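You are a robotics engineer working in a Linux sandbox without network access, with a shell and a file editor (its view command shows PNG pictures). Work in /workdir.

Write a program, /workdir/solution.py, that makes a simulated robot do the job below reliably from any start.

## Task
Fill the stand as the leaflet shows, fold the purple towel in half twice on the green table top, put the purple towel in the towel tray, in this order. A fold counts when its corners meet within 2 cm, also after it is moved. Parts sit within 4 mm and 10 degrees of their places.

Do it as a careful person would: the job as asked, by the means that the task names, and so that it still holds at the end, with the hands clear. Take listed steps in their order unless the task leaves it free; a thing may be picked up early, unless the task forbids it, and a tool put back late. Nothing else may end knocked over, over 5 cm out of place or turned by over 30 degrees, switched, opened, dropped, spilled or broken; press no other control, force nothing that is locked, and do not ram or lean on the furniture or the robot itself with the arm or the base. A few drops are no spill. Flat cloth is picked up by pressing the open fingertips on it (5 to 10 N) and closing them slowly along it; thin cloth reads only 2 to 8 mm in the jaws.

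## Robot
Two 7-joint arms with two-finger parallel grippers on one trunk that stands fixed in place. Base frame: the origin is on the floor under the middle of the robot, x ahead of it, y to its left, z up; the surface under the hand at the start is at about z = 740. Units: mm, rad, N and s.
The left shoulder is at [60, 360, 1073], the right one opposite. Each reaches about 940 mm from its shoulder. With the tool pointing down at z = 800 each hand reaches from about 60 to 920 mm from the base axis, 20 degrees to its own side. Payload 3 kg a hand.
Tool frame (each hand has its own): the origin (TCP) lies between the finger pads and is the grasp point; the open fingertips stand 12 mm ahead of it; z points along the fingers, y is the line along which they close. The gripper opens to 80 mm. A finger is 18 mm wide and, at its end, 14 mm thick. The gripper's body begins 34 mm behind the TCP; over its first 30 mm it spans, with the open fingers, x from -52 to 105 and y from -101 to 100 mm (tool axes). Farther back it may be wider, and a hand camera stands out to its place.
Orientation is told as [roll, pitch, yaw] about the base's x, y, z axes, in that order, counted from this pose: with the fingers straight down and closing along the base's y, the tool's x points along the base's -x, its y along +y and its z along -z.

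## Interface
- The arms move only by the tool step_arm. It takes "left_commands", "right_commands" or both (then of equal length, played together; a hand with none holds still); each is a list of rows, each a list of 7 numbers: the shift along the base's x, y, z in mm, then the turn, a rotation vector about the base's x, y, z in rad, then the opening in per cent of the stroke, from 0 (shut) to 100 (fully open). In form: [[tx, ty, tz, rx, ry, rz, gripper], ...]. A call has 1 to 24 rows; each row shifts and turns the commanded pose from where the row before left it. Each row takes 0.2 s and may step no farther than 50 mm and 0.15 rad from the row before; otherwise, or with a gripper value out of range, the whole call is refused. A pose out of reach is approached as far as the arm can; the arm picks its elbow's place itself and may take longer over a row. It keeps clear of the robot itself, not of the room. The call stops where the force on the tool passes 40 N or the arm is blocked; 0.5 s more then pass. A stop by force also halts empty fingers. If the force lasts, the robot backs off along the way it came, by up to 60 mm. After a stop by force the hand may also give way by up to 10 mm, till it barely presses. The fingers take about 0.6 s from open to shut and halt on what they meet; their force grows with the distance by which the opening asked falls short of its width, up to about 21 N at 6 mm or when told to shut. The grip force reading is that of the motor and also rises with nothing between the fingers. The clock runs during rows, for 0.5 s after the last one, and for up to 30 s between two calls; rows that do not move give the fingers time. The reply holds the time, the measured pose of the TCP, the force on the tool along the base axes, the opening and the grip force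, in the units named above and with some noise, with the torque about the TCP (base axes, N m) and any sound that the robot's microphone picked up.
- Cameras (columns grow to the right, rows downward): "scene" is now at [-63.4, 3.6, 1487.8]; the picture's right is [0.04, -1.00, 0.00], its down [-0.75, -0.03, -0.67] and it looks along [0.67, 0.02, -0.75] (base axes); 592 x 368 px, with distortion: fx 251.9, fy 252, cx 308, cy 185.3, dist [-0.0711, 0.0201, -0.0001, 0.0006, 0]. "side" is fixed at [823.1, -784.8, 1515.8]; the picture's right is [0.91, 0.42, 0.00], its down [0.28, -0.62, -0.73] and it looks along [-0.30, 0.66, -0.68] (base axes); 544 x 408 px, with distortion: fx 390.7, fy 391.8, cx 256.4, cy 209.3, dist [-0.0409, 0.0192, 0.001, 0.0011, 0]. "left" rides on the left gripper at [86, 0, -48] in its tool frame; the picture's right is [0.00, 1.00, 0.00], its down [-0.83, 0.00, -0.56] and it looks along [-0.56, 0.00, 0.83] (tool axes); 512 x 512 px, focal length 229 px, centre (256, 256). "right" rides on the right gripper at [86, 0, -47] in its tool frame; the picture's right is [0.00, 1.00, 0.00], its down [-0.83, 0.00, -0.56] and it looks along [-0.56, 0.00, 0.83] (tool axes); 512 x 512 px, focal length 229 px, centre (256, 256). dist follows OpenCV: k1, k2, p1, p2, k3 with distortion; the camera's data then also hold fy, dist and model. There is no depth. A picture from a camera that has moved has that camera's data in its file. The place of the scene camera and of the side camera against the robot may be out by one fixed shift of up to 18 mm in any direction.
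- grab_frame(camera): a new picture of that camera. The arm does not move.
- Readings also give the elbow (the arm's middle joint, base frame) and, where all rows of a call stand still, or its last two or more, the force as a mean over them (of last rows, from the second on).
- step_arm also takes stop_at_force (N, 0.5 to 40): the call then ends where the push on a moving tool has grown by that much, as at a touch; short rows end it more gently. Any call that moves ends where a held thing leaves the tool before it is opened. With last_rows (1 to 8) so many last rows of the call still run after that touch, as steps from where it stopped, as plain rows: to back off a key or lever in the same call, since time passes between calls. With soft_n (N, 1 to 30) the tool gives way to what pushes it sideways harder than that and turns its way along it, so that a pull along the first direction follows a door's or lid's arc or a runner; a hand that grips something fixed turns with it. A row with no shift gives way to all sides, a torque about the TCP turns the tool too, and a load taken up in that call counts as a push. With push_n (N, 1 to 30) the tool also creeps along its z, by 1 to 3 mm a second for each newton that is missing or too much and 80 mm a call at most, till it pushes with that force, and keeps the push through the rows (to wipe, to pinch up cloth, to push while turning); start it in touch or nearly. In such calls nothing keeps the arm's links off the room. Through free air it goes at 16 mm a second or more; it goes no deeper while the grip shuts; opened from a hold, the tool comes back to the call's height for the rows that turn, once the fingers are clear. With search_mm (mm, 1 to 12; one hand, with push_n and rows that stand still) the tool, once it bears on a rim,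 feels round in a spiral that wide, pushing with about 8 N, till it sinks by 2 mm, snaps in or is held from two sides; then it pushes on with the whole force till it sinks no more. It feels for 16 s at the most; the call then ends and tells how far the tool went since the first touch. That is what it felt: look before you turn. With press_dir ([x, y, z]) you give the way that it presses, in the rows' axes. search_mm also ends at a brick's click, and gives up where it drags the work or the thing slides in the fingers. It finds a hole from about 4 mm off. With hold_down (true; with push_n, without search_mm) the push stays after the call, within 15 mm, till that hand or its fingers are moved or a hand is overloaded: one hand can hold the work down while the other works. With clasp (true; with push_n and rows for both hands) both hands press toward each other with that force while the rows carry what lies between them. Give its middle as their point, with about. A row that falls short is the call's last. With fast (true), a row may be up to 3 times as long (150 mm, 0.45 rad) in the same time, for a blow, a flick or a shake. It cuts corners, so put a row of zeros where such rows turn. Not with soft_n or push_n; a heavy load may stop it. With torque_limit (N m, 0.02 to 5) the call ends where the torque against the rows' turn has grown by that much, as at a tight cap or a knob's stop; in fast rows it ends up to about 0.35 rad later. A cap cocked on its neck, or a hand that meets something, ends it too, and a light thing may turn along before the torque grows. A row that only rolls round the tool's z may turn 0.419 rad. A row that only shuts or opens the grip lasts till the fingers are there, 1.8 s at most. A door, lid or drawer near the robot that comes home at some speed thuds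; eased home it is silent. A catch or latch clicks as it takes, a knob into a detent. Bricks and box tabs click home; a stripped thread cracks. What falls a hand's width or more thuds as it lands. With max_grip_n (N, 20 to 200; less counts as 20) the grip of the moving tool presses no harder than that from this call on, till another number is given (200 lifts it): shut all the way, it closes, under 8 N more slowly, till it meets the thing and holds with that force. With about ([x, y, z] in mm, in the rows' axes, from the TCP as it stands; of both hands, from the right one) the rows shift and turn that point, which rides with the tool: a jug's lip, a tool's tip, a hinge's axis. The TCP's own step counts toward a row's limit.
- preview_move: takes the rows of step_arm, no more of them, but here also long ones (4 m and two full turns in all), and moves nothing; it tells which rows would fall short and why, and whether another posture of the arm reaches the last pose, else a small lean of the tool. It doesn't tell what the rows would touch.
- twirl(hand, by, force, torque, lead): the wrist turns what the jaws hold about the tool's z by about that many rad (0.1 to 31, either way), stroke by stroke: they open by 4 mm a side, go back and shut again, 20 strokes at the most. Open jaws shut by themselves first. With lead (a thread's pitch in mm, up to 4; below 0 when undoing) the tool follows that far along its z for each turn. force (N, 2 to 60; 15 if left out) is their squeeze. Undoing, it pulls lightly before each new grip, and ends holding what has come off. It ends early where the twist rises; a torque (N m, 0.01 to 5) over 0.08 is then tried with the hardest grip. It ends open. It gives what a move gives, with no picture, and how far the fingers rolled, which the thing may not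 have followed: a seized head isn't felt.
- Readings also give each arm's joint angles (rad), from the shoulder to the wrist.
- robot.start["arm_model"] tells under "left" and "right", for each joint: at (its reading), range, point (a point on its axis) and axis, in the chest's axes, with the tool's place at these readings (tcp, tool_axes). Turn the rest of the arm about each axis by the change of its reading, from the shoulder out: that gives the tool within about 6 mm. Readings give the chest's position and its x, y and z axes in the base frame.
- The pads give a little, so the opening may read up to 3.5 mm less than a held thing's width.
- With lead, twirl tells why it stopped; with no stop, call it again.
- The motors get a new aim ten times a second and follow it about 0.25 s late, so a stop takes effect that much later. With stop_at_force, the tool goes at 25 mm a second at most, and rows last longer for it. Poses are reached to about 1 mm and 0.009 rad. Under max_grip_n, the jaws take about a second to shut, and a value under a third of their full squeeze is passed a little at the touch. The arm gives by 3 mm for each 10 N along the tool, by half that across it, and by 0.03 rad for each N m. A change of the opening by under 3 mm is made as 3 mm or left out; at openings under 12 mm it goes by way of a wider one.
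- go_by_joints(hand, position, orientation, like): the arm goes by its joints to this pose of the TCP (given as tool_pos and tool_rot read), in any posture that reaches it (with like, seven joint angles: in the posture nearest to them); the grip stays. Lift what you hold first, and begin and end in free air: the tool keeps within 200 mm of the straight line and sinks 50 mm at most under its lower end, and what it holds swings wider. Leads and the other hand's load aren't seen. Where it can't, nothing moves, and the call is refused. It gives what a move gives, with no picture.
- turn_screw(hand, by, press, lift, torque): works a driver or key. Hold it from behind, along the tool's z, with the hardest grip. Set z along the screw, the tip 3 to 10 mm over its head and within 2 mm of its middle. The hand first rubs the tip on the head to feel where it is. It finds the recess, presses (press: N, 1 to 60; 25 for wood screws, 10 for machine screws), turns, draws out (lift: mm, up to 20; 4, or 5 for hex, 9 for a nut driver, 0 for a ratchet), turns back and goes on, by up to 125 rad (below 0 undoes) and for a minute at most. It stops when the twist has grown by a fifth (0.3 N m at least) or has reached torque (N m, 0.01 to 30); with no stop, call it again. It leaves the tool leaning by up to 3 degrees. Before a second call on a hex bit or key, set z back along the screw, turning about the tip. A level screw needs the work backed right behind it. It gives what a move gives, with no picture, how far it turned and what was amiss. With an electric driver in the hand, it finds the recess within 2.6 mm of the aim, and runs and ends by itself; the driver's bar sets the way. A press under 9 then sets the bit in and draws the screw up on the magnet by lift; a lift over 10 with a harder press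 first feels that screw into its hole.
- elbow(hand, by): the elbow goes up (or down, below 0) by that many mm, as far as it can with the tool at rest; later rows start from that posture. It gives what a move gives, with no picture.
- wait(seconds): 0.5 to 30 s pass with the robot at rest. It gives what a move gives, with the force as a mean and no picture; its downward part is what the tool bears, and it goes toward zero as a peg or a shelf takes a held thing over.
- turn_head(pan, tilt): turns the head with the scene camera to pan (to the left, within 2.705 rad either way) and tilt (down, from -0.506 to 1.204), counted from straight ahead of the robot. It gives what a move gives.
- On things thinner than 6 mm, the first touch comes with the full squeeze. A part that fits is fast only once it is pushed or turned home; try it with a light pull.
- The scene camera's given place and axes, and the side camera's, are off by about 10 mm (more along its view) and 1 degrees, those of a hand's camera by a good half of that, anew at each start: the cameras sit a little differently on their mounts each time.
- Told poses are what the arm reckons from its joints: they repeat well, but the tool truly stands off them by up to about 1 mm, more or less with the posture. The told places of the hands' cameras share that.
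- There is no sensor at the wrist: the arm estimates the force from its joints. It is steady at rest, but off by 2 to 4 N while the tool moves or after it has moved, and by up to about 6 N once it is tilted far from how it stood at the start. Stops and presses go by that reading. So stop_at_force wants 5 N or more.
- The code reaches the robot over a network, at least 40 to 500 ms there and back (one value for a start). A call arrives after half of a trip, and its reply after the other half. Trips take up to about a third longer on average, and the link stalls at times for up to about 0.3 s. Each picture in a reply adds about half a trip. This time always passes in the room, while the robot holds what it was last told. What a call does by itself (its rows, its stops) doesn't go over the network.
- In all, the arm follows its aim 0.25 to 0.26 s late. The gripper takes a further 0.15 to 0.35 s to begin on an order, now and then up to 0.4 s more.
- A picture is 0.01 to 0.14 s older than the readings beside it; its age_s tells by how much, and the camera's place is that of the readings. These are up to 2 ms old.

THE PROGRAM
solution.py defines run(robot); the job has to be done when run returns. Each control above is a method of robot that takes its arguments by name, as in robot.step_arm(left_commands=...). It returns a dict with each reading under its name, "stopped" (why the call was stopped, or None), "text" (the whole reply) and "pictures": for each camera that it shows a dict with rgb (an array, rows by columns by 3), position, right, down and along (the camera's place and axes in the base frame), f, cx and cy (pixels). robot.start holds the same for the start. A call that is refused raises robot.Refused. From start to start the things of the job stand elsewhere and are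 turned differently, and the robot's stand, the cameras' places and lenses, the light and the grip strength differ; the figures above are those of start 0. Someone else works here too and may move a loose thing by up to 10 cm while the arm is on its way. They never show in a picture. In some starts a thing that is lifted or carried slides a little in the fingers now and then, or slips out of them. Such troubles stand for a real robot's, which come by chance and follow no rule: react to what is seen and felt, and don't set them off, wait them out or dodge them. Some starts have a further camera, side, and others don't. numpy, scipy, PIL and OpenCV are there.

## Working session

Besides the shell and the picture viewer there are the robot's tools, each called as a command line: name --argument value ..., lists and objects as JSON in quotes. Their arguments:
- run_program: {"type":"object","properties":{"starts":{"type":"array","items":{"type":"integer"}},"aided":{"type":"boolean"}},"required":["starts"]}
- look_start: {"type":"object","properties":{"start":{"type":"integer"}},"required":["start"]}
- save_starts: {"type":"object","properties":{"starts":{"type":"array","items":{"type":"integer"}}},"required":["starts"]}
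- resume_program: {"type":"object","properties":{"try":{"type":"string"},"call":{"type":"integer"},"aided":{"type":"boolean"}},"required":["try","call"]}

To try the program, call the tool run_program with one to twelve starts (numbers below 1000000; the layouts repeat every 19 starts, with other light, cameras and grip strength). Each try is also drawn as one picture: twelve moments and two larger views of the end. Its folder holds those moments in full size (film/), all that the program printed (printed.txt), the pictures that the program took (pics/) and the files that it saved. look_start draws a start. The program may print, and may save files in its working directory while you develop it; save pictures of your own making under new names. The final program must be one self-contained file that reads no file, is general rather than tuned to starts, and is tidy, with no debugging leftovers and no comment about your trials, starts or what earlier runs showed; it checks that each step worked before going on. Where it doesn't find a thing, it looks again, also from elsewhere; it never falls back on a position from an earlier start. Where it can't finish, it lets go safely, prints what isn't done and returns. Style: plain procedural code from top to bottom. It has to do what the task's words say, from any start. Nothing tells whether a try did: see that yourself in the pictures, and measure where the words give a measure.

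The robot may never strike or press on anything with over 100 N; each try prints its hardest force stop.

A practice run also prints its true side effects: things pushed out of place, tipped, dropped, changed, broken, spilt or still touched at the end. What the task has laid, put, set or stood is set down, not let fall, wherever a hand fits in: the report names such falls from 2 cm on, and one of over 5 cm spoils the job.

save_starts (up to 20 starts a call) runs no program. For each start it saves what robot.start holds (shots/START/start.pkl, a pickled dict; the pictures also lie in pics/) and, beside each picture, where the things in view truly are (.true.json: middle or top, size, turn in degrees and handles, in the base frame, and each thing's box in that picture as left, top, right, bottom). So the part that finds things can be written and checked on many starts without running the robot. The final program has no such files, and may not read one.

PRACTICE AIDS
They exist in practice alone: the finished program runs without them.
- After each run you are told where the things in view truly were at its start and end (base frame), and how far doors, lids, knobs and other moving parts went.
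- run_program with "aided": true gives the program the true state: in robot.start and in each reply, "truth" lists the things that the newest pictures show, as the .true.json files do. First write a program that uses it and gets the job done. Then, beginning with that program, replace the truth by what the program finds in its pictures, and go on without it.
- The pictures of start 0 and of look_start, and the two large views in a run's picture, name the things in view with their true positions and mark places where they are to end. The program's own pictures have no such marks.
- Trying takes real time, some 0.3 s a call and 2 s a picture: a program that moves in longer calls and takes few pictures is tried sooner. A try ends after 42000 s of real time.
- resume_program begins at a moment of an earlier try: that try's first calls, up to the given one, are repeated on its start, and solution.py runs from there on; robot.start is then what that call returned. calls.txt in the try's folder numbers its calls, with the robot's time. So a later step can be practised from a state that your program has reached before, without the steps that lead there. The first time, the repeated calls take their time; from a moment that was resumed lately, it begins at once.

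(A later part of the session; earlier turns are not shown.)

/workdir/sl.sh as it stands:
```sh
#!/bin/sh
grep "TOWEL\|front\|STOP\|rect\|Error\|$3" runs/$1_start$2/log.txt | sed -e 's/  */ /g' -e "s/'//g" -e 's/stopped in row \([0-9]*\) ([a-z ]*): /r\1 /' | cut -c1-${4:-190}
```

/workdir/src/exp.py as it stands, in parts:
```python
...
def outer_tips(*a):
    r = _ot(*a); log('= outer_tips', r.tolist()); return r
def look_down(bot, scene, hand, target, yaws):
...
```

```bash
cd /workdir; for s in 200 201 202 203 204 205 206 207 208 209 210 211; do echo == $s; grep -E 'CHECK|VERDICT|top_tip|outer_tips|felt_height|NO SHOT' runs/050_start$s/log.txt | sed -e 's/  */ /g' | sed -e 's/\[[0-9]*\] \([0-9]*\)\/[0-9]* CHECK/@\1 CHECK/' -e 's/\[[0-9]*\] [0-9]*\/[0-9]* //' -e 's/= felt_height/h/g' -e 's/ 0\.[0-9]s//g' -e 's/= outer_tips/ot/' -e 's/= top_tip/tt/' -e 's/, /,/g' | tr '\n' ' ' | tr '@' '\n' | sed -e 's/CHECK \([01]\) .*z \[[0-9,]*\] MAX \([0-9.]*\) \(h.*\)/C\1 \2 \3/' | cut -c1-260; echo; done
```

```text
== 200

526 C0 15.8 h 765.70 h 764.50 ot [[9.5,2.0],[9.0,3.0],[5.5,5.5]] tt [ 4.5 -11.5] VERDICT True [[5,-12],[7,4],[10,2],[-3,-6]] z [21,15,9,3] MAX 15.3 
596 C1 16.1 h 769.20 h 768.10 ot [[2.5,-0.5],[2.0,0.5],[1.0,1.0]] tt [ 6. -15.5] VERDICT True [[5,-16],[2,2],[4,0],[-2,-11]] z [24,19,12,7] MAX 17.3 

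== 201

512 C0 10.8 h 765.50 h 764.60 ot [[5.0,0.5],[4.5,1.5],[-1.5,4.5]] tt [ 5. -5.5] VERDICT True [[4,-7],[5,0],[-1,4],[-7,-3]] z [22,16,10,3] MAX 12.2 
575 C1 14.9 h 769.60 h 769.10 ot [[6.5,3.0],[6.0,3.5],[-5.5,12.0]] tt [ 4. -0.5] VERDICT True [[3,-1],[7,3],[-4,12],[0,-3]] z [24,18,13,7] MAX 14.9 

== 202

703 C0 17.1 h 765.10 h 763.80 ot [[0.5,0.0],[0.0,1.0],[-1.0,1.5]] tt [ -6.5 -12.5] VERDICT True [[-6,-13],[0,2],[1,3],[-13,-4]] z [21,15,10,3] MAX 17.1 
770 C1 19.7 h 768.90 h 767.00 ot [[2.5,1.0],[1.5,2.5],[1.5,2.5]] tt [-10.5 -12.5] VERDICT False [[-9,-13],[2,0],[1,4],[-1,-14]] z [26,17,11,7] MAX 20.2 
1501 C0 17.3 h 765.30 h 762.80 ot [[-1.0,1.5],[-1.5,2.5],[-1.5,2.5]] tt [ -9. -11.] VERDICT True [[-8,-11],[-4,4],[-2,4],[-17,0]] z [22,16,10,3] MAX 16.3 
1827 C0 24.6 h 765.50 h 763.10 ot [[2.5,2.0],[2.0,2.5],[2.0,2.5]] tt [-12. -14.] VERDICT False [[-11,-13],[-2,2],[2,5],[-14,-2]] z [21,16,8,3] MAX 21.9 
1895 C1 23.3 h 768.60 h 766.90 ot [[6.5,0.5],[6.0,1.5],[6.0,1.5]] tt [ -9. -15.5] VERDICT False [[-8,-16],[-1,0],[5,2],[-3,-12]] z [26,18,12,7] MAX 22.4 

== 203

850 C0 26.2 h 765.00 h 761.80 VERDICT False [[-14,-17],[-2,3],[4,2],[-8,-4]] z [21,19,14,3] MAX 26.2 
1103 C0 13.9 h 764.90 h 763.00 ot [[1.5,3.5],[1.0,4.0],[0.0,4.5]] tt [-3. -7.5] VERDICT True [[-3,-8],[1,4],[1,4],[-6,-2]] z [21,18,12,3] MAX 12.6 
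1178 C1 15.5 h 768.40 h 767.90 ot [[3.5,5.0],[0.5,9.0],[0.5,9.0]] tt [ 0. -4.5] VERDICT True [[0,-6],[3,5],[0,9],[-1,-5]] z [25,20,13,7] MAX 15.3 

== 204

503 C0 41.9 h 764.90 h 761.50 VERDICT False [[-20,-27],[3,2],[5,7],[-5,-7]] z [31,14,8,3] MAX 41.9 
953 C0 26.9 h 765.00 h 763.30 ot [[5.0,4.0],[4.0,5.0],[4.0,5.0]] tt [ -4.5 -17. ] VERDICT False [[-4,-18],[4,2],[5,6],[-8,-4]] z [21,15,9,3] MAX 25.3 
1226 C0 25.0 h 764.80 h 763.30 ot [[4.5,4.5],[4.0,5.0],[4.0,5.0]] tt [ -4.5 -17. ] VERDICT False [[-3,-18],[7,-3],[4,6],[-9,-5]] z [22,17,8,3] MAX 24.7 
1472 C0 17.7 h 764.80 h 763.70 ot [[4.5,4.0],[3.5,5.0],[3.5,5.0]] tt [ 4. -8.5] VERDICT True [[4,-9],[5,-3],[-10,-5],[4,7]] z [19,11,3,3] MAX 18.4 
1550 C1 21.2 h 769.20 h 767.30 ot [[-3.5,7.0],[-4.5,8.5],[-4.5,8.5]] tt [ 0.5 -10. ] VERDICT False [[1,-11],[3,-7],[-12,-8],[-4,8]] z [24,17,7,7] MAX 20.2 
2017 C0 22.7 h 764.80 h 763.10 ot [[8.5,0.0],[7.5,1.5],[7.5,1.5]] tt [-7.5 5. ] VERDICT True [[-9,3],[8,1],[1,3],[-11,-13]] z [18,10,5,3] MAX 23.4 
2082 C1 26.9 h 769.70 h 767.50 ot [[3.5,-1.0],[2.5,0.5],[2.5,0.5]] tt [-14. 6.5] VERDICT False [[-17,2],[4,0],[-6,0],[-1,-20]] z [20,13,8,7] MAX 27.6 

== 205

414 C0 16.6 h 766.00 h 764.10 ot [[6.5,2.0],[5.5,3.0],[5.5,3.0]] tt [ -0.5 -12. ] VERDICT True [[0,-12],[4,-2],[8,2],[-1,-4]] z [24,18,11,3] MAX 16.6 
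481 C1 14.6 h 769.20 h 768.60 ot [[6.0,7.5],[5.0,9.0],[5.0,9.0]] tt [-2.5 -2.5] VERDICT True [[-2,-3],[4,3],[7,8],[5,-5]] z [28,21,14,7] MAX 14.3 

== 206

685 C0 22.0 h 764.70 h 763.50 ot [[6.0,2.5],[5.5,3.0],[5.5,3.0]] tt [ -4.5 -15. ] VERDICT False [[-4,-15],[5,1],[7,3],[-6,-7]] z [21,17,12,3] MAX 20.1 
1175 C0 22.8 h 765.30 h 763.50 ot [[7.0,1.0],[6.0,2.0],[6.0,2.0]] tt [ -7.5 -16. ] VERDICT False [[-7,-15],[3,-1],[-6,-6],[7,2]] z [22,16,3,3] MAX 21.6 
1456 C0 13.6 h 765.60 h 765.10 ot [[8.5,1.5],[6.5,4.5],[5.5,5.0]] tt [ 3. -4.] VERDICT True [[3,-3],[9,2],[8,5],[0,-6]] z [22,15,8,3] MAX 13.6 
1520 C1 16.0 h 769.80 h 768.70 ot [[3.0,9.5],[2.5,10.0],[2.5,10.0]] tt [ 1. -3.] VERDICT True [[1,-3],[5,5],[4,10],[4,-7]] z [24,18,10,7] MAX 17.0 

== 207

483 C0 19.7 h 764.60 h 763.20 ot [[7.5,1.5],[7.5,1.5],[6.5,2.0]] tt [ -5. -13.5] VERDICT False [[-3,-13],[2,2],[7,2],[-4,-4]] z [23,18,6,3] MAX 18.4 
812 C0 15.6 h 764.90 h 763.90 ot [[7.0,4.5],[6.5,5.0],[6.5,5.0]] tt [-0.5 -7.5] VERDICT True [[0,-6],[6,3],[6,6],[-6,-5]] z [24,14,7,3] MAX 16.3 
898 C1 19.0 h 768.60 h 768.00 ot [[3.0,6.5],[2.5,7.5],[2.5,7.5]] tt [-3. -7.] VERDICT True [[-3,-6],[1,3],[3,7],[4,-11]] z [26,16,9,7] MAX 18.0 

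== 208

444 C0 19.2 h 765.10 h 764.20 ot [[6.5,5.5],[6.0,6.0],[5.0,6.5]] tt [ 3.5 -10.5] VERDICT True [[6,-11],[7,6],[-2,1],[-1,-13]] z [22,10,7,3] MAX 20.6 
511 C1 26.4 h 769.40 h 767.80 ot [[2.5,6.0],[1.5,7.0],[1.5,7.0]] tt [ 1.5 -5. ] VERDICT True [[3,-7],[2,7],[-8,4],[6,-19]] z [26,10,7,7] MAX 26.9 

== 209

639 C0 11.7 h 764.70 h 764.00 ot [[5.0,-1.0],[4.5,-0.5],[-2.0,3.5]] tt [-1. -2.5] VERDICT True [[-2,-3],[6,0],[0,4],[3,-8]] z [22,15,11,3] MAX 12.6 
707 C1 21.9 h 768.80 h 768.60 ot [[4.5,1.5],[4.0,2.0],[-4.5,7.0]] tt [-3.5 1. ] VERDICT True [[-5,1],[4,3],[-3,9],[5,-12]] z [24,17,12,7] MAX 22.0 

== 210

477 C0 25.6 h 764.80 h 764.10 ot [[5.0,-12.0],[-12.0,7.5],[-12.0,7.5]] tt [ -0.5 -10. ] VERDICT False [[-1,-10],[6,-14],[-12,8],[6,-11]] z [22,9,6,4] MAX 28.2 
865 C0 17.5 h 765.10 h 764.20 ot [[6.5,1.0],[5.0,2.5],[5.0,2.5]] tt [ 4.5 -11. ] VERDICT True [[5,-11],[5,3],[5,4],[-6,2]] z [24,14,8,3] MAX 17.5 
923 C1 20.0 h 769.10 h nan ot [[-1.5,2.0],[-2.5,3.0],[-2.5,3.0]] tt [ 1.5 -15. ] VERDICT True [[1,-16],[-2,0],[-2,4],[-10,-6]] z [29,17,10,7] MAX 20.0 

== 211

379 C0 13.4 h 764.80 h 764.30 ot [[9.5,3.5],[9.0,4.0],[9.0,4.0]] tt [ 3.5 -5.5] VERDICT True [[2,-5],[6,4],[10,3],[-2,-3]] z [24,18,12,3] MAX 12.5 
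445 C1 14.9 h 768.70 h 768.30 ot [[4.0,8.0],[3.0,9.5],[3.0,9.5]] tt [-3. -0.5] VERDICT True [[-4,-2],[-1,7],[5,8],[-2,-5]] z [25,19,13,7] MAX 14.9 
```

```bash
cd /workdir && python3 fe.py 050 200,201,202,203,204,205,206,207,208,209,210,211 | cut -c1-170
```

```text
200 [234] fold_l 134x458 r12 g4.3/4.3>4.1/4.1  [2, 3] d=[7, -9] [1, 0] d=[13, 8]
200 [247] fold_c 136x231 r10 g12.2>7.8  order [3, 2, 1, 0] along [99, 115, 113, 105] across [68, 71, 75, 61] z [21, 15, 9, 3] MAX 16
200 [276] carry_ 140x228 r8 g15.1>13.8  order [3, 2, 1, 0] along [95, 111, 110, 99] across [70, 68, 70, 64] z [24, 20, 12, 7] MAX 16
201 [213] fold_l 134x456 r14 g6.8/6.2>4.1/3.8  [3, 2] d=[6, 8] [0, 1] d=[2, -7]
201 [226] fold_c 138x228 r10 g7.8>6.8  order [1, 0, 3, 2] along [104, 111, 114, 107] across [67, 69, 64, 59] z [22, 16, 11, 3] MAX 11
201 [254] carry_ 139x228 r6 g15.1>11.1  order [1, 0, 3, 2] along [110, 112, 121, 107] across [69, 73, 62, 66] z [24, 18, 13, 7] MAX 15
202 [293] fold_l 135x458 r13 g7.0/6.2>3.9/5.5  [2, 3] d=[11, -8] [1, 0] d=[11, 8]
202 [306] fold_c 138x227 r8 g9.8>6.2  order [3, 2, 1, 0] along [96, 111, 112, 105] across [58, 64, 64, 52] z [22, 17, 11, 3] MAX 17
202 [335] carry_ 145x230 r10 g13.3>11.7  order [3, 2, 1, 0] along [97, 109, 113, 96] across [59, 69, 70, 68] z [26, 18, 12, 7] MAX 20
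202 [561] fold_l 132x465 r16 g4.3/7.0>4.3/4.7  [3, 2] d=[11, -18] [0, 1] d=[-16, 23]
202 [605] fold_l 137x452 r16 g6.6/6.6>3.9/3.9  [2, 3] d=[8, -5] [1, 0] d=[15, 5]
202 [618] fold_c 140x225 r6 g9.8>7.0  order [3, 2, 1, 0] along [96, 110, 112, 107] across [58, 61, 65, 49] z [24, 16, 10, 3] MAX 17
202 [647] carry_ 146x228 r21 g13.3>10.5  order [3, 2, 1, 0] along [92, 110, 108, -58] across [66, 75, 72, 64] z [20, 14, 8, 7] MAX 168
202 [726] fold_l 134x456 r14 g7.0/6.6>3.5/3.5  [2, 3] d=[4, -10] [1, 0] d=[15, 8]
202 [739] fold_c 136x231 r10 g8.2>7.0  order [3, 2, 1, 0] along [97, 114, 116, 109] across [50, 62, 66, 50] z [24, 16, 8, 3] MAX 25
202 [768] carry_ 140x232 r10 g14.0>12.9  order [3, 2, 1, 0] along [95, 112, 114, 99] across [58, 65, 71, 63] z [26, 18, 12, 7] MAX 23
203 [370] fold_l 137x457 r18 g4.1/4.1>4.1/4.1  [2, 3] d=[6, -6] [1, 0] d=[13, 5]
203 [383] fold_c 140x230 r7 g8.4>4.9  order [3, 2, 1, 0] along [94, 114, 111, 107] across [51, 64, 70, 58] z [23, 21, 15, 3] MAX 26
203 [475] fold_l 137x460 r16 g6.4/4.6>6.1/4.6  [1, 0] d=[6, -9] [2, 3] d=[7, 7]
203 [488] fold_c 138x230 r8 g11.9>6.4  order [0, 1, 2, 3] along [103, 114, 115, 109] across [60, 65, 66, 60] z [25, 18, 12, 3] MAX 14
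203 [519] carry_ 143x226 r7 g14.8>14.2  order [0, 1, 2, 3] along [102, 114, 118, 104] across [66, 70, 67, 66] z [25, 20, 12, 7] MAX 16
204 [185] fold_l 136x461 r22 g24.0/24.0>4.2/6.2 LEFT  [3, 2] d=[55, 3] [0, 1] d=[3, 18]
204 [239] fold_l 136x462 r13 g7.7/7.3>6.6/6.6  [3, 2] d=[14, -10] [0, 1] d=[9, 14]
204 [252] fold_c 135x235 r13 g8.1>4.8  order [2, 3, 0, 1] along [87, 115, 121, 107] across [44, 67, 68, 59] z [31, 14, 8, 3] MAX 42
204 [349] fold_l 130x468 r18 g8.8/7.9>8.1/6.4  [1, 0] d=[10, -25] [2, 3] d=[-16, 23]
204 [429] fold_l 135x459 r14 g8.4/7.7>4.4/4.2  [0, 1] d=[11, -10] [3, 2] d=[13, 9]
204 [442] fold_c 137x229 r11 g8.4>5.1  order [1, 0, 3, 2] along [92, 111, 116, 107] across [59, 67, 69, 56] z [23, 18, 10, 3] MAX 27
204 [542] fold_l 136x459 r16 g7.7/7.0>4.4/5.9  [2, 3] d=[7, -13] [1, 0] d=[12, 12]
204 [555] fold_c 137x230 r8 g13.2>11.2  order [3, 2, 1, 0] along [93, 107, 116, 106] across [60, 69, 68, 55] z [23, 19, 11, 3] MAX 25
204 [640] fold_l 136x458 r17 g7.3/8.4>6.4/4.2  [0, 1] d=[6, -12] [2, 3] d=[-14, -12]
204 [653] fold_c 136x229 r10 g13.0>12.1  order [1, 0, 2, 3] along [100, 108, 106, 117] across [66, 69, 54, 68] z [20, 11, 3, 3] MAX 18
204 [682] carry_ 141x227 r10 g18.0>12.3  order [1, 0, 2, 3] along [98, 103, 102, 119] across [67, 69, 55, 62] z [24, 17, 7, 7] MAX 21
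204 [869] fold_l 136x462 r14 g7.7/7.3>4.8/5.9  [1, 0] d=[17, -16] [2, 3] d=[11, 16]
204 [882] fold_c 138x228 r9 g7.0>6.6  order [0, 1, 2, 3] along [112, 111, 112, 97] across [55, 72, 65, 55] z [19, 11, 6, 3] MAX 23
204 [911] carry_ 143x226 r10 g16.5>12.3  order [0, 1, 2, 3] along [111, 110, 109, 90] across [50, 71, 62, 67] z [21, 13, 8, 7] MAX 27
205 [193] fold_l 135x455 r13 g7.0/6.6>4.4/5.9  [2, 3] d=[7, -9] [1, 0] d=[9, 7]
205 [206] fold_c 135x229 r8 g13.6>9.0  order [3, 2, 1, 0] along [97, 108, 112, 105] across [62, 67, 70, 61] z [24, 18, 11, 3] MAX 17
205 [235] carry_ 139x226 r8 g16.1>12.8  order [3, 2, 1, 0] along [105, 110, 116, 103] across [62, 69, 71, 70] z [28, 21, 14, 7] MAX 15
206 [361] fold_l 135x462 r12 g8.4/7.2>4.4/4.3  [2, 3] d=[14, -10] [1, 0] d=[13, 10]
206 [374] fold_c 136x232 r9 g9.6>9.2  order [3, 2, 1, 0] along [97, 112, 115, 105] across [58, 69, 70, 56] z [22, 20, 13, 3] MAX 22
206 [559] fold_l 133x460 r12 g7.0/7.4>4.3/4.3  [0, 1] d=[11, -8] [2, 3] d=[-13, -9]
206 [572] fold_c 137x231 r10 g14.2>13.0  order [1, 0, 2, 3] along [96, 109, 105, 113] across [57, 67, 58, 72] z [23, 17, 3, 3] MAX 23
206 [672] fold_l 134x461 r12 g6.6/6.2>6.0/5.9  [2, 3] d=[6, -12] [1, 0] d=[8, 10]
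206 [685] fold_c 134x231 r8 g8.2>7.0  order [3, 2, 1, 0] along [108, 113, 116, 106] across [65, 71, 70, 62] z [22, 15, 8, 3] MAX 14
206 [714] carry_ 141x227 r7 g16.8>15.4  order [3, 2, 1, 0] along [104, 114, 118, 102] across [67, 71, 71, 71] z [25, 18, 10, 7] MAX 16
207 [188] fold_l 137x460 r14 g5.9/6.7>5.5/4.1  [2, 3] d=[5, -8] [1, 0] d=[11, 7]
207 [201] fold_c 137x231 r11 g8.9>5.2  order [3, 2, 1, 0] along [96, 112, 113, 106] across [59, 65, 70, 60] z [23, 21, 6, 3] MAX 20
207 [309] fold_l 137x462 r14 g4.1/6.3>4.1/5.5  [0, 1] d=[10, -12] [3, 2] d=[12, 11]
207 [322] fold_c 137x231 r11 g7.4>6.3  order [1, 0, 3, 2] along [104, 113, 116, 105] across [62, 70, 70, 58] z [25, 14, 7, 3] MAX 16
207 [353] carry_ 139x232 r10 g15.2>12.6  order [1, 0, 3, 2] along [107, 116, 120, 101] across [62, 67, 68, 70] z [27, 16, 9, 7] MAX 19
208 [188] fold_l 136x461 r10 g7.5/7.1>3.7/4.4  [3, 2] d=[7, -11] [0, 1] d=[-2, 14]
208 [201] fold_c 143x231 r10 g7.5>5.1  order [2, 3, 0, 1] along [98, 115, 111, 97] across [70, 73, 66, 68] z [24, 11, 7, 3] MAX 19
208 [230] carry_ 142x234 r7 g12.6>9.9  order [2, 3, 0, 1] along [105, 117, 115, 94] across [69, 69, 58, 73] z [26, 11, 7, 7] MAX 26
209 [187] fold_l 137x460 r10 g6.9/6.4>3.9/3.9  [2, 3] d=[12, -7] [1, 0] d=[13, 10]
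209 [200] fold_c 138x253 r27 g8.5>4.1  order [2, 3, 1, 0] along [123, -68, 124, 115] across [66, 89, 69, 56] z [18, 17, 12, 3] MAX 193
209 [271] fold_l 134x461 r14 g7.4/6.9>4.6/6.2  [1, 0] d=[6, -16] [2, 3] d=[-4, 11]
209 [284] fold_c 136x228 r8 g6.9>6.2  order [0, 1, 2, 3] along [107, 109, 113, 102] across [62, 70, 63, 66] z [23, 17, 12, 3] MAX 12
209 [313] carry_ 141x228 r8 g16.1>13.3  order [0, 1, 2, 3] along [110, 112, 118, 98] across [62, 71, 63, 73] z [24, 18, 12, 7] MAX 22
210 [221] fold_l 131x462 r19 g6.3/8.4>5.8/7.2  [2, 3] d=[-19, 17] [1, 0] d=[5, -23]
210 [234] fold_c 139x233 r16 g7.7>6.5  order [0, 1, 2, 3] along [102, 99, 120, 102] across [65, 69, 54, 71] z [22, 9, 6, 3] MAX 26
210 [379] fold_l 138x452 r13 g5.7/6.8>5.3/3.9  [1, 0] d=[10, 4] [2, 3] d=[6, -7]
210 [392] fold_c 136x228 r10 g9.2>7.0  order [3, 2, 1, 0] along [99, 114, 115, 112] across [69, 68, 68, 57] z [24, 14, 8, 3] MAX 17
210 [420] carry_ 140x229 r9 g13.8>12.1  order [3, 2, 1, 0] along [96, 112, 115, 106] across [68, 64, 64, 57] z [30, 17, 10, 7] MAX 20
211 [166] fold_l 133x454 r14 g6.5/6.8>5.8/4.1  [2, 3] d=[5, -4] [1, 0] d=[13, 6]
211 [179] fold_c 135x227 r8 g7.0>6.5  order [3, 2, 1, 0] along [104, 112, 111, 106] across [64, 69, 73, 61] z [25, 18, 13, 3] MAX 13
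211 [208] carry_ 141x231 r11 g16.0>14.9  order [3, 2, 1, 0] along [108, 116, 118, 105] across [62, 65, 71, 64] z [25, 19, 13, 7] MAX 15
```

```bash
cd /workdir; nproc; for s in 200 201 202 203 204 205 206 207 208 209 210 211; do echo -n "$s "; tail -1 runs/050_start$s/log.txt | cut -c1-24; done; awk '/fold_lengthwise|spread_towel|look_round/ && / > /{print $1,$2,$4}' runs/050_start204/log.txt | tr '\n' ';'; echo; ls -la --time-style=full-iso runs/050_start204/log.txt runs/050_start204/film.png; grep -h 'passed its limit' runs/050_start20[47]/log.txt | sed -e 's/  */ /g' | cut -c1-250
```

```text
2
200 [319] 632/3416  mount {'
201 [300] 619/3152  mount {'
202 [800] 1928/11957  mount 
203 [561] 1217/7660  mount {
204 [942] 2108/12338  mount 
205 [279] 530/2746  mount {'
206 [756] 1560/8468  mount {
207 [395] 944/4909  mount {'
208 [272] 556/3074  mount {'
209 [356] 755/3935  mount {'
210 [458] 952/5140  mount {'
211 [250] 486/2477  mount {'
[0] 0/0 look_round;[135] 194/506 spread_towel;[185] 312/1426 fold_lengthwise;[199] 348/1688 spread_towel;[239] 439/2410 fold_lengthwise;[277] 526/2897 spread_towel;[349] 696/3704 fold_lengthwise;[362] 730/3851 spread_towel;[429] 889/4759 fold_lengthwise;[471] 980/5236 spread_towel;[542] 1159/6517 fold_lengthwise;[584] 1253/7035 spread_towel;[640] 1406/8106 fold_lengthwise;[716] 1574/8940 spread_towel;[869] 1949/11519 fold_lengthwise;
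-rw-r--r-- 1 agent agent 1382602 1970-01-01 00:00:00.000000000 +0000 runs/050_start204/film.png
-rw-r--r-- 1 agent agent  211879 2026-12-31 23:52:59.701841062 +0000 runs/050_start204/log.txt
[629] 1377/7872 . 5 {'push_n': 8} l [372.5, 213.7, 754.0] [-1.04 0.28 -0. ] F[-1.1, -0.9, 0.2] g42.0 r [544.9, -132.4, 758.0] [ 2.09 0.28 -0. ] F[1.0, 0.4, 5.8] g42.0 STOP stopped in row 2 (left hand): the force on the tool passed its limit at 40 N (
[149] 314/1387 . 11 {'push_n': 8} l [503.6, 84.0, 757.8] [-2. 0.28 0. ] F[-0.7, 0.4, 1.4] g4.4 r [355.0, -268.5, 754.1] [1.15 0.27 0. ] F[1.1, 1.0, -1.5] g4.8 STOP stopped in row 11 (right hand): the force on the tool passed its limit at 42 N (the re
```

```bash
cd /workdir && python3 ev.py 050 202,203,204,206,207,209,210 | cut -c1-150
```

```text
== 202

 174s [117] p37 open 0.26 148x209 r39: E[] corner Pr !touch+ trail
 217s [129] p38 open 0.23 220x678 r52: Pl Pl Pl Pl- tip- trail
 265s [154] p40 open 0.42 148x371 r61: corner Pl !touch+ trail
 301s [165] p41 open 0.24 179x612 r70: Pr !touch+ tip+ LAY-1
 338s [180] p43 open 0.42 186x311 r64: E[] corner Pr !touch Pr !touch !left Pr !touch+ trail
 405s [206] p44 open 0.18 152x730 r63: Pl !touch Pl !touch+ tip+ LAY-1 !touch
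 466s [229] p46 open 0.63 218x395 r98: E[2.73] Plr !touch Pl !touch+ LAY1.00
 517s [251] p48 open 0.94 270x452 r55: E[4.90, 3.61] Plr !touch+ LAY-1.00
 553s [265] p50 open 0.91 247x451 r22: E[3.54, 4.91] Plr !touch+ LAY1.00
 591s [279] p52 open 0.99 272x453 r24: E[4.92, 4.82] Plr !touch+ LAY-1.00
 628s [293] p54 open 1.0 272x450 r9: FOLD1 Plr !touch
 672s [306] p56 open 0.52 135x458 r13: FOLD2 Pr
 703s [321] p58 open 0.26 138x227 r8: !touch CARRY Pr
 770s [352] p63 open 0.27 145x230 r10: !touch !touch
 804s [369] p67 open 0.27 137x235 r8: E[] corner Pr !touch+ trail
 841s [382] p68 open 0.23 174x755 r49: Pl !touch+ tip+ LAY-1 !touch
 879s [396] p70 open 0.47 127x440 r44: E[2.35, 2.73, 3.84] Plr !touch Pr !touch Pr !touch+ LAY-1.00
 946s [424] p72 open 0.41 111x439 r18: E[2.63, 4.18, 3.10] Plr !touch !left Pr !touch !left Pr !touch+ LAY1.00 !touch
 1011s [450] p74 open 0.6 198x423 r94: E[2.21, 3.14, 2.68] Plr !touch+ LAY1.00
 1057s [464] p76 open 0.55 171x434 r77: E[3.30, 2.56, 3.09] Plr !touch+ LAY1.00
 1098s [478] p78 open 0.55 175x428 r93: corner Pr !touch+ trail
 1130s [490] p79 open 0.23 159x755 r58: Pl !touch Pl !touch+ tip+ LAY-1 !touch
 1186s [512] p81 open 0.36 100x431 r27: E[2.80, 3.74] Plr !touch Pr !touch+ LAY1.00
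 1231s [532] p83 open 0.56 172x416 r44: E[3.36, 1.68] Plr !touch !left+ LAY1.00
 1270s [547] p85 open 0.66 184x448 r36: E[4.94, 3.91] Plr !touch+ LAY-1.00
 1308s [561] p87 open 0.99 269x452 r9: FOLD1 Plr !touch
 1349s [574] p89 open 0.52 132x465 r16:
 1350s [577] p91 open 0.52 133x468 r17: E[1.49, 4.92, 3.01] Plr !touch+ LAY-1.00
 1388s [591] p93 open 0.63 168x450 r15: E[4.81, 4.98] Plr !touch+ LAY1.00
 1430s [605] p95 open 0.99 270x450 r9: FOLD1 Plr !touch
 1470s [618] p97 open 0.52 137x452 r16: FOLD2 Pr
 1501s [633] p99 open 0.27 140x225 r6: !touch CARRY Pr
 1567s [664] p104 open 0.27 146x228 r21:
 1569s [667] p106 open 0.27 140x235 r22: E[] corner Pr !touch+ trail
 1612s [680] p107 open 0.34 152x867 r40: Pl !touch Pl !touch Pl !touch Pl !touch+ tip+ LAY-1
 1696s [712] p109 open 0.59 169x444 r60: E[2.10, 3.80, 2.36] Plr !touch+ LAY1.00
 1741s [726] p111 open 0.99 272x451 r11: FOLD1 Plr !touch
 1795s [739] p113 open 0.51 134x456 r14: FOLD2 Pr
 1827s [754] p115 open 0.27 136x231 r10: !touch CARRY Pr
 1895s [785] p120 open 0.27 140x232 r10: !touch !touch
== 203

 171s [117] p37 open 0.26 148x213 r44: E[] corner Pr !touch+ trail
 210s [129] p38 open 0.18 167x741 r66: Pl !touch Pl !touch+ tip+ LAY-1
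 269s [152] p40 open 0.53 166x424 r71: E[2.19] Plr !touch Pl !touch+ LAY1.00 !touch
 321s [174] p42 open 0.46 131x439 r74: E[] corner Pl !touch Pl !touch+ trail
 366s [193] p43 open 0.18 229x472 r130: Pr !touch+ tip+ LAY-1
 400s [208] p45 open 0.54 170x427 r70: E[2.67] Plr !touch Pl !touch+ LAY1.00 !touch
 450s [230] p47 open 0.47 139x445 r87: E[] corner Pl Pl !touch+ trail
 498s [249] p48 open 0.21 222x489 r110: Pr !touch+ tip+ LAY-1
 537s [264] p50 open 0.57 172x438 r69: E[2.94] Plr !touch Pl !touch+ LAY1.00 !touch
 587s [286] p52 open 0.48 142x461 r90: E[3.50] Plr !touch+ LAY1.00 !touch
 626s [300] p54 open 0.5 152x709 r260: corner Pl Pl !touch+ trail
 669s [319] p55 open 0.22 182x468 r48: Pr !touch Pr !touch+ tip+ LAY-1
 721s [342] p57 open 0.6 178x440 r72: E[3.40, 3.13] Plr !touch+ LAY1.00 !touch
 755s [356] p59 open 0.91 265x435 r36: E[4.52, 3.72] Plr !touch+ LAY-1.00
 790s [370] p61 open 0.97 271x449 r9: FOLD1 Plr !touch
 820s [383] p63 open 0.51 137x457 r18: FOLD2 Pr
 850s [398] p65 open 0.27 140x230 r7: !touch
 884s [413] p67 open 0.27 143x228 r6: E[] corner Pl !touch+ trail
 919s [424] p68 open 0.19 144x474 r36: Pr !touch+ tip+ LAY-1 !touch
 952s [439] p70 open 0.39 117x420 r40: E[3.12] Plr !touch Pl !touch+ LAY-1.00
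 1012s [461] p72 open 0.77 214x445 r38: E[4.69, 4.96] Plr !touch+ LAY1.00
 1042s [475] p74 open 0.99 272x453 r11: FOLD1 Plr !touch
 1074s [488] p76 open 0.52 137x460 r16: FOLD2 Pr
 1103s [503] p78 open 0.27 138x230 r8: !touch CARRY Pr
 1178s [536] p83 open 0.27 143x226 r7: !touch !touch
== 204

 198s [138] p44 open 0.26 153x212 r45: E[] corner Pr Pr !touch+ trail
 243s [157] p45 open 0.2 195x558 r68: Pl !touch+ tip+ LAY-1 !touch
 274s [171] p47 open 0.74 215x434 r42: E[3.76, 4.91] Plr !touch+ LAY1.00
 312s [185] p49 open 0.98 270x449 r10: FOLD1 Plr !touch !left
 348s [199] p51 open 0.52 136x461 r22:
 350s [202] p53 open 0.52 137x463 r22: E[3.90, 1.66, 1.53] Plr !touch+ LAY-1.00
 388s [216] p55 open 0.46 119x457 r13: E[1.71, 4.87, 4.95] Plr !touch !left Pr !touch+ LAY1.00
 439s [239] p57 open 1.0 271x452 r8: FOLD1 Plr !touch
 473s [252] p59 open 0.51 136x462 r13: FOLD2 Pr
 503s [267] p61 open 0.27 135x235 r13:
 538s [282] p63 open 0.27 139x236 r9: E[] corner Pl !touch+ trail
 574s [293] p64 open 0.32 162x706 r54: Pr !touch Pr+ tip+ LAY-1
 617s [313] p66 open 0.62 182x443 r68: E[1.93, 3.91] Plr !touch Pl !touch+ LAY1.00 !touch
 664s [335] p68 open 0.98 273x444 r13: E[4.92, 4.61] Plr !touch+ LAY-1.00
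 696s [349] p70 open 1.0 271x452 r7: FOLD1 Plr !touch
 730s [362] p72 open 0.51 130x468 r18:
 732s [365] p74 open 0.51 131x471 r18: E[1.23, 4.92, 2.57] Plr !touch Pl !touch+ LAY-1.00
 783s [387] p76 open 0.63 166x451 r25: E[2.66, 4.68, 4.91] Plr !touch+ LAY1.00
 815s [401] p78 open 0.7 200x447 r51: E[5.00, 3.64] Plr !touch+ LAY-1.00
 852s [415] p80 open 0.96 271x449 r56: E[2.37, 4.95] Plr !touch+ LAY1.00
 889s [429] p82 open 1.0 272x452 r7: FOLD1 Plr !touch
 922s [442] p84 open 0.52 135x459 r14: FOLD2 Pr
 953s [457] p86 open 0.26 137x229 r11: !touch !touch
 991s [476] p90 open 0.26 140x230 r13: E[] corner Pl !touch+ trail
 1028s [487] p91 open 0.39 165x733 r59: Pr !touch Pr !touch Pr !touch+ tip+ LAY-1 !left
 1087s [514] p93 open 0.56 165x442 r67: E[2.22, 3.87] Plr+ LAY1.00
 1124s [528] p95 open 0.97 269x446 r14: E[4.94, 4.57] Plr !touch+ LAY-1.00
 1159s [542] p97 open 0.99 270x452 r10: FOLD1 Plr !touch
 1195s [555] p99 open 0.52 136x459 r16: FOLD2 Pr
 1226s [570] p101 open 0.27 137x230 r8:
 1265s [589] p105 open 0.27 139x231 r8: E[] corner Pl !touch+ trail
 1300s [600] p106 open 0.4 188x704 r61: Pr !touch Pr !touch Pr !touch+ tip+ LAY-1
 1368s [626] p108 open 0.61 177x448 r74: E[1.77, 3.83] Plr !touch ! (left hand): the force on the tool passed it+ LAY1.00
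 1406s [640] p110 open 0.99 270x448 r10: FOLD1 Plr !touch
 1441s [653] p112 open 0.52 136x458 r17: FOLD2 Pr
 1472s [668] p114 open 0.27 136x229 r10: !touch CARRY Pr
 1550s [703] p119 open 0.27 141x227 r10: !touch !touch
 1579s [719] p123 open 0.27 137x235 r10: E[] corner Pr !touch !left Pr !touch !left Pr !touch+ trail
 1641s [744] p124 open 0.18 106x569 r37: Pl !touch+ tip+ LAY-1 !touch
 1680s [759] p126 open 0.42 119x442 r45: E[2.71, 4.96, 3.54] Plr !touch Pr !touch !left Pr !touch+ LAY-1.00
 1745s [787] p128 open 0.4 108x452 r34: E[3.31, 3.91, 2.35] Plr !touch Pl !touch !left Pl !touch+ LAY1.00
 1808s [813] p130 open 0.58 162x446 r23: E[4.89, 2.44, 4.69] Plr !touch Pl !touch !left Pl !touch+ LAY-1.00
 1875s [841] p132 open 0.61 176x442 r37: E[4.65, 3.10] Plr !touch+ LAY1.00
 1912s [855] p134 open 0.78 211x451 r39: E[4.98, 4.67] Plr !touch+ LAY-1.00
 1949s [869] p136 open 1.0 271x450 r10: FOLD1 Plr !touch
 1986s [882] p138 open 0.52 136x462 r14: FOLD2 Pr
 2017s [897] p140 open 0.26 138x228 r9: CARRY Pr
 2082s [928] p145 open 0.26 143x226 r10: !touch !touch
== 206

 394s [272] p75 open 0.27 148x224 r43: E[] corner Pr !touch+ trail
 429s [284] p76 open 0.24 176x772 r42: Pl !touch Pl !touch+ tip+ LAY-1 !touch
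 476s [307] p78 open 0.39 146x351 r82: E[] corner Pr !touch+ trail
 507s [318] p79 open 0.26 179x819 r56: Pl !touch+ tip+ LAY-1
 545s [333] p81 open 0.45 142x468 r96: E[3.23] Plr !touch+ LAY1.00 !touch
 584s [347] p83 open 0.96 270x444 r42: E[3.05, 4.68] Plr+ LAY1.00
 622s [361] p85 open 1.0 271x454 r9: FOLD1 Plr !touch
 656s [374] p87 open 0.51 135x462 r12: FOLD2 Pr
 685s [389] p89 open 0.27 136x232 r9: !touch
 722s [408] p93 open 0.27 138x232 r10: E[] corner Pl !touch+ trail
 758s [419] p94 open 0.33 175x712 r36: Pr !left Pr !touch Pr !touch+ tip+ LAY-1
 825s [446] p96 open 0.47 141x434 r69: E[3.17] Plr !touch+ LAY1.00
 865s [460] p98 open 0.9 265x428 r43: E[1.33, 3.38] Plr !touch+ LAY1.00 !left
 902s [474] p100 open 0.49 192x306 r60: E[] corner Pr !touch Pr !touch+ trail
 952s [494] p101 open 0.3 149x822 r32: Pl !touch+ tip+ LAY-1
 992s [509] p103 open 0.5 143x460 r91: E[3.83] Plr !touch+ LAY1.00 !touch
 1029s [523] p105 open 0.93 263x445 r34: E[1.72, 3.79] Plr !touch Pl !touch+ LAY1.00
 1077s [545] p107 open 0.88 246x451 r40: E[4.90, 4.89] Plr !touch+ LAY-1.00
 1112s [559] p109 open 1.0 272x453 r8: FOLD1 Plr !touch
 1146s [572] p111 open 0.52 133x460 r12: FOLD2 Pr
 1175s [587] p113 open 0.27 137x231 r10:
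 1211s [606] p117 open 0.27 140x231 r12: E[] corner Pl !touch+ trail
 1247s [617] p118 open 0.3 162x728 r42: Pr !touch Pr !touch Pr !touch+ tip+ LAY-1
 1315s [644] p120 open 0.63 188x428 r64: E[1.24, 2.29] Plr !touch+ LAY1.00 !touch
 1354s [658] p122 open 0.95 270x429 r23: E[2.46, 4.71] Plr !touch+ LAY1.00
 1391s [672] p124 open 1.0 272x454 r8: FOLD1 Plr !touch
 1426s [685] p126 open 0.52 134x461 r12: FOLD2 Pr
 1456s [700] p128 open 0.27 134x231 r8: !touch CARRY Pr
 1520s [731] p133 open 0.26 141x227 r7: !touch !touch
== 207

 212s [117] p37 open 0.25 145x215 r48: E[] corner Pr+ trail
 255s [130] p38 open 0.26 188x857 r58: Pl !touch+ tip+ LAY-1
 299s [145] p40 open 0.45 140x492 r121: E[3.69] Plr ! (right hand): the force on the tool passed i+ LAY1.00 !touch
 337s [160] p42 open 0.94 272x445 r61: E[4.78] Plr+ LAY1.00
 375s [174] p44 open 0.95 270x452 r26: E[4.95, 4.86] Plr !touch+ LAY-1.00
 412s [188] p46 open 1.0 275x455 r9: FOLD1 Plr !touch
 448s [201] p48 open 0.52 137x460 r14: FOLD2 Pr
 483s [216] p50 open 0.26 137x231 r11:
 526s [235] p54 open 0.26 140x232 r13: E[] corner Pl !touch+ trail
 563s [246] p55 open 0.33 172x696 r52: Pr !touch !left Pr !touch Pr !touch+ tip+ LAY-1
 639s [273] p57 open 0.44 134x441 r74: E[3.22] Plr !touch Pl !touch+ LAY1.00 !touch
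 701s [295] p59 open 0.87 244x444 r21: E[4.93] Plr !touch+ LAY-1.00
 739s [309] p61 open 1.0 274x454 r6: FOLD1 Plr !touch
 776s [322] p63 open 0.51 137x462 r14: FOLD2 Pr
 812s [337] p65 open 0.27 137x231 r11: !touch CARRY Pr
 898s [370] p70 open 0.27 139x232 r10: !touch !touch
== 209

 190s [123] p40 open 0.27 150x226 r56: E[] corner Pr+ trail
 230s [136] p41 open 0.24 226x773 r67: Pl !touch+ tip+ LAY-1
 268s [151] p43 open 0.62 181x459 r70: E[3.85, 2.18] Plr !touch Pr !touch+ LAY1.00 !touch
 324s [173] p45 open 0.96 274x447 r54: E[4.70] Plr !touch+ LAY1.00
 357s [187] p47 open 1.0 274x453 r7: FOLD1 Plr !touch
 394s [200] p49 open 0.52 137x460 r10: FOLD2 Pr !touch
 425s [215] p51 open 0.29 138x253 r27:
 428s [218] p53 open 0.29 141x253 r28: E[] corner Pl !touch+ trail
 465s [229] p54 open 0.27 147x686 r65: Pr !touch+ tip+ LAY-1
 498s [243] p56 open 0.46 141x469 r106: E[3.23] Plr !touch+ LAY1.00 !touch
 534s [257] p58 open 0.96 269x436 r19: E[4.90, 3.40] Plr !touch+ LAY-1.00
 570s [271] p60 open 0.99 272x451 r8: FOLD1 Plr !touch
 607s [284] p62 open 0.51 134x461 r14: FOLD2 Pr
 639s [299] p64 open 0.27 136x228 r8: !touch CARRY Pr
 707s [330] p69 open 0.26 141x228 r8: !touch !touch
== 210

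 244s [158] p45 open 0.27 151x225 r54: E[] corner Pr !touch+ trail
 283s [170] p46 open 0.21 154x598 r71: Pl !touch+ tip+ LAY-1
 323s [185] p48 open 0.51 158x477 r119: E[3.60] Plr !touch Pr !touch+ LAY1.00 !touch
 374s [207] p50 open 0.87 263x420 r48: E[4.49, 2.37] Plr !touch+ LAY-1.00
 411s [221] p52 open 0.99 270x452 r9: FOLD1 Plr !touch
 446s [234] p54 open 0.52 131x462 r19: FOLD2 Pl
 477s [249] p56 open 0.27 139x233 r16: !touch !touch
 506s [265] p60 open 0.27 142x234 r18: E[] corner Pr !touch+ trail
 542s [276] p61 open 0.27 135x689 r36: Pl !touch Pl !touch+ tip+ LAY-1 !touch
 591s [296] p63 open 0.56 181x402 r52: E[2.75] Plr !touch+ LAY1.00
 628s [310] p65 open 0.52 162x413 r65: E[4.76, 2.05] Plr !touch Plr !touch Pr !touch+ LAY1.00 !touch
 699s [338] p67 open 0.5 141x425 r59: corner Pl !touch+ trail
 737s [351] p68 open 0.2 140x669 r84: Pr !touch+ tip+ LAY-1 !touch
 769s [365] p70 open 0.63 183x444 r62: E[4.90] Plr !touch+ LAY1.00 !touch
 801s [379] p72 open 1.0 273x451 r8: FOLD1 Plr !touch
 834s [392] p74 open 0.51 138x452 r13: FOLD2 Pl
 865s [407] p76 open 0.27 136x228 r10: !touch CARRY Pr
 923s [437] p81 open 0.26 140x229 r9: !touch
```

```bash
cd /workdir && python3 f1d.py 50 | cut -c1-150
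```

```text
050:200 [234] 50 fw-1 l off  -7.9 ins 24.1 w 277 sk -0.30 g  4.3> 4.1 d   13    8 | r off  -2.8 ins 20.2 w 274 sk -0.35 g  4.3> 4.1 d    6   -9 
050:201 [213] 50 fw-1 l off   2.4 ins 21.8 w 279 sk  0.33 g  6.8> 4.1 d    2   -7 | r off   4.9 ins 23.4 w 270 sk  0.37 g  6.2> 3.8 d    6    8 
050:202 [293] 50 fw-1 l off   4.5 ins 19.6 w 272 sk -0.37 g  7.0> 3.9 d   11    8 | r off   3.5 ins 23.2 w 277 sk -0.32 g  6.2> 5.5 d   11   -8 
050:202 [561] 50 fw-1 l off   6.3 ins 19.6 w 275 sk -0.37 g  4.3> 4.3 d  -16   22 | r off   3.2 ins 23.4 w 274 sk -0.31 g  7.0> 4.7 d   10  -18 
050:202 [605] 50 fw-1 l off   3.4 ins 19.5 w 275 sk -0.33 g  6.6> 3.9 d   15    5 | r off   2.3 ins 23.1 w 275 sk -0.38 g  6.6> 3.9 d    8   -5 
050:202 [726] 50 fw-1 l off   2.6 ins 21.3 w 274 sk -0.35 g  7.0> 3.5 d   15    7 | r off   4.3 ins 22.4 w 277 sk -0.39 g  6.6> 3.5 d    4   -9 
050:203 [370] 50 fw-1 l off   2.4 ins 21.1 w 268 sk -0.36 g  4.1> 4.1 d   13    5 | r off   2.9 ins 21.3 w 277 sk -0.31 g  4.1> 4.1 d    6   -6 
050:203 [475] 50 fw-1 l off   0.0 ins 22.1 w 277 sk -0.31 g  6.4> 6.1 d    7    7 | r off  -0.1 ins 20.1 w 274 sk -0.36 g  4.6> 4.6 d    6   -9 
050:204 [185] 50 fw-1 l off  -1.7 ins 22.0 w 276 sk -0.33 g 24.0> 4.2 d    3   18 | r off  -5.3 ins 23.4 w 275 sk -0.39 g 24.0> 6.2 d   55    3 LEFT
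050:204 [239] 50 fw-1 l off  -1.0 ins 22.5 w 274 sk -0.36 g  7.7> 6.6 d    9   14 | r off  -5.6 ins 21.7 w 273 sk -0.39 g  7.3> 6.6 d   14  -10 
050:204 [349] 50 fw-1 l off   1.3 ins 20.2 w 275 sk -0.38 g  8.8> 8.1 d  -16   23 | r off  -2.1 ins 21.8 w 277 sk -0.34 g  7.9> 6.4 d   10  -25 
050:204 [429] 50 fw-1 l off  -1.3 ins 21.8 w 277 sk -0.34 g  8.4> 4.4 d   13    9 | r off  -3.7 ins 21.3 w 272 sk -0.37 g  7.7> 4.2 d   11  -10 
050:204 [542] 50 fw-1 l off   1.1 ins 19.7 w 273 sk -0.40 g  7.7> 4.4 d   12   12 | r off  -1.5 ins 20.8 w 275 sk -0.36 g  7.0> 5.9 d    7  -13 
050:204 [640] 50 fw-1 l off  -2.0 ins 21.7 w 271 sk -0.35 g  7.3> 6.4 d   14   12 | r off  -4.6 ins 21.1 w 273 sk -0.41 g  8.4> 4.2 d    6  -12 
050:204 [869] 50 fw-1 l off   0.6 ins 20.2 w 274 sk -0.38 g  7.7> 4.8 d   11   16 | r off  -1.3 ins 22.1 w 275 sk -0.34 g  7.3> 5.9 d   17  -16 
050:205 [193] 50 fw-1 l off  -1.5 ins 21.6 w 267 sk -0.36 g  7.0> 4.4 d    9    7 | r off   1.8 ins 22.2 w 277 sk -0.31 g  6.6> 5.9 d    7   -9 
050:206 [361] 50 fw-1 l off  -3.1 ins 20.0 w 274 sk -0.32 g  8.4> 4.4 d   13   10 | r off   0.3 ins 21.6 w 277 sk -0.37 g  7.2> 4.3 d   14  -10 
050:206 [559] 50 fw-1 l off  -0.7 ins 19.9 w 273 sk -0.35 g  7.0> 4.3 d   13    9 | r off   2.8 ins 22.4 w 276 sk -0.31 g  7.4> 4.3 d   11   -8 
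050:206 [672] 50 fw-1 l off  -2.9 ins 22.1 w 275 sk -0.35 g  6.6> 6.0 d    8   10 | r off   1.9 ins 21.8 w 277 sk -0.37 g  6.2> 5.9 d    6  -12 
050:207 [188] 50 fw-1 l off  -0.1 ins 20.8 w 273 sk -0.35 g  5.9> 5.5 d   11    7 | r off   2.2 ins 19.2 w 277 sk -0.32 g  6.7> 4.1 d    5   -8 
050:207 [309] 50 fw-1 l off   0.2 ins 19.7 w 276 sk -0.38 g  4.1> 4.1 d   12   11 | r off   2.1 ins 20.5 w 275 sk -0.33 g  6.3> 5.5 d   10  -12 
050:208 [188] 50 fw-1 l off  -3.1 ins 20.2 w 278 sk -0.33 g  7.5> 3.7 d   -2   14 | r off  -2.2 ins 22.3 w 275 sk -0.38 g  7.1> 4.4 d    7  -11 
050:209 [187] 50 fw-1 l off  -0.6 ins 19.9 w 273 sk -0.34 g  6.9> 3.9 d   13   10 | r off  -1.8 ins 22.1 w 275 sk -0.36 g  6.4> 3.9 d   12   -7 
050:209 [271] 50 fw-1 l off   1.0 ins 19.6 w 276 sk -0.38 g  7.4> 4.6 d   -4   11 | r off   0.2 ins 22.8 w 270 sk -0.33 g  6.9> 6.2 d    6  -16 
050:210 [221] 50 fw-1 l off  -0.7 ins 20.6 w 273 sk  0.35 g  6.3> 5.8 d    4  -23 | r off   1.4 ins 19.7 w 275 sk  0.40 g  8.4> 7.2 d  -19   17 
050:210 [379] 50 fw-1 l off  -2.5 ins 21.9 w 271 sk  0.38 g  5.7> 5.3 d    6   -7 | r off  -1.2 ins 20.0 w 273 sk  0.33 g  6.8> 3.9 d   10    4 
050:211 [166] 50 fw-1 l off  -6.6 ins 24.3 w 275 sk -0.30 g  6.5> 5.8 d   13    6 | r off  -1.1 ins 20.3 w 274 sk -0.33 g  6.8> 4.1 d    5   -4 
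```

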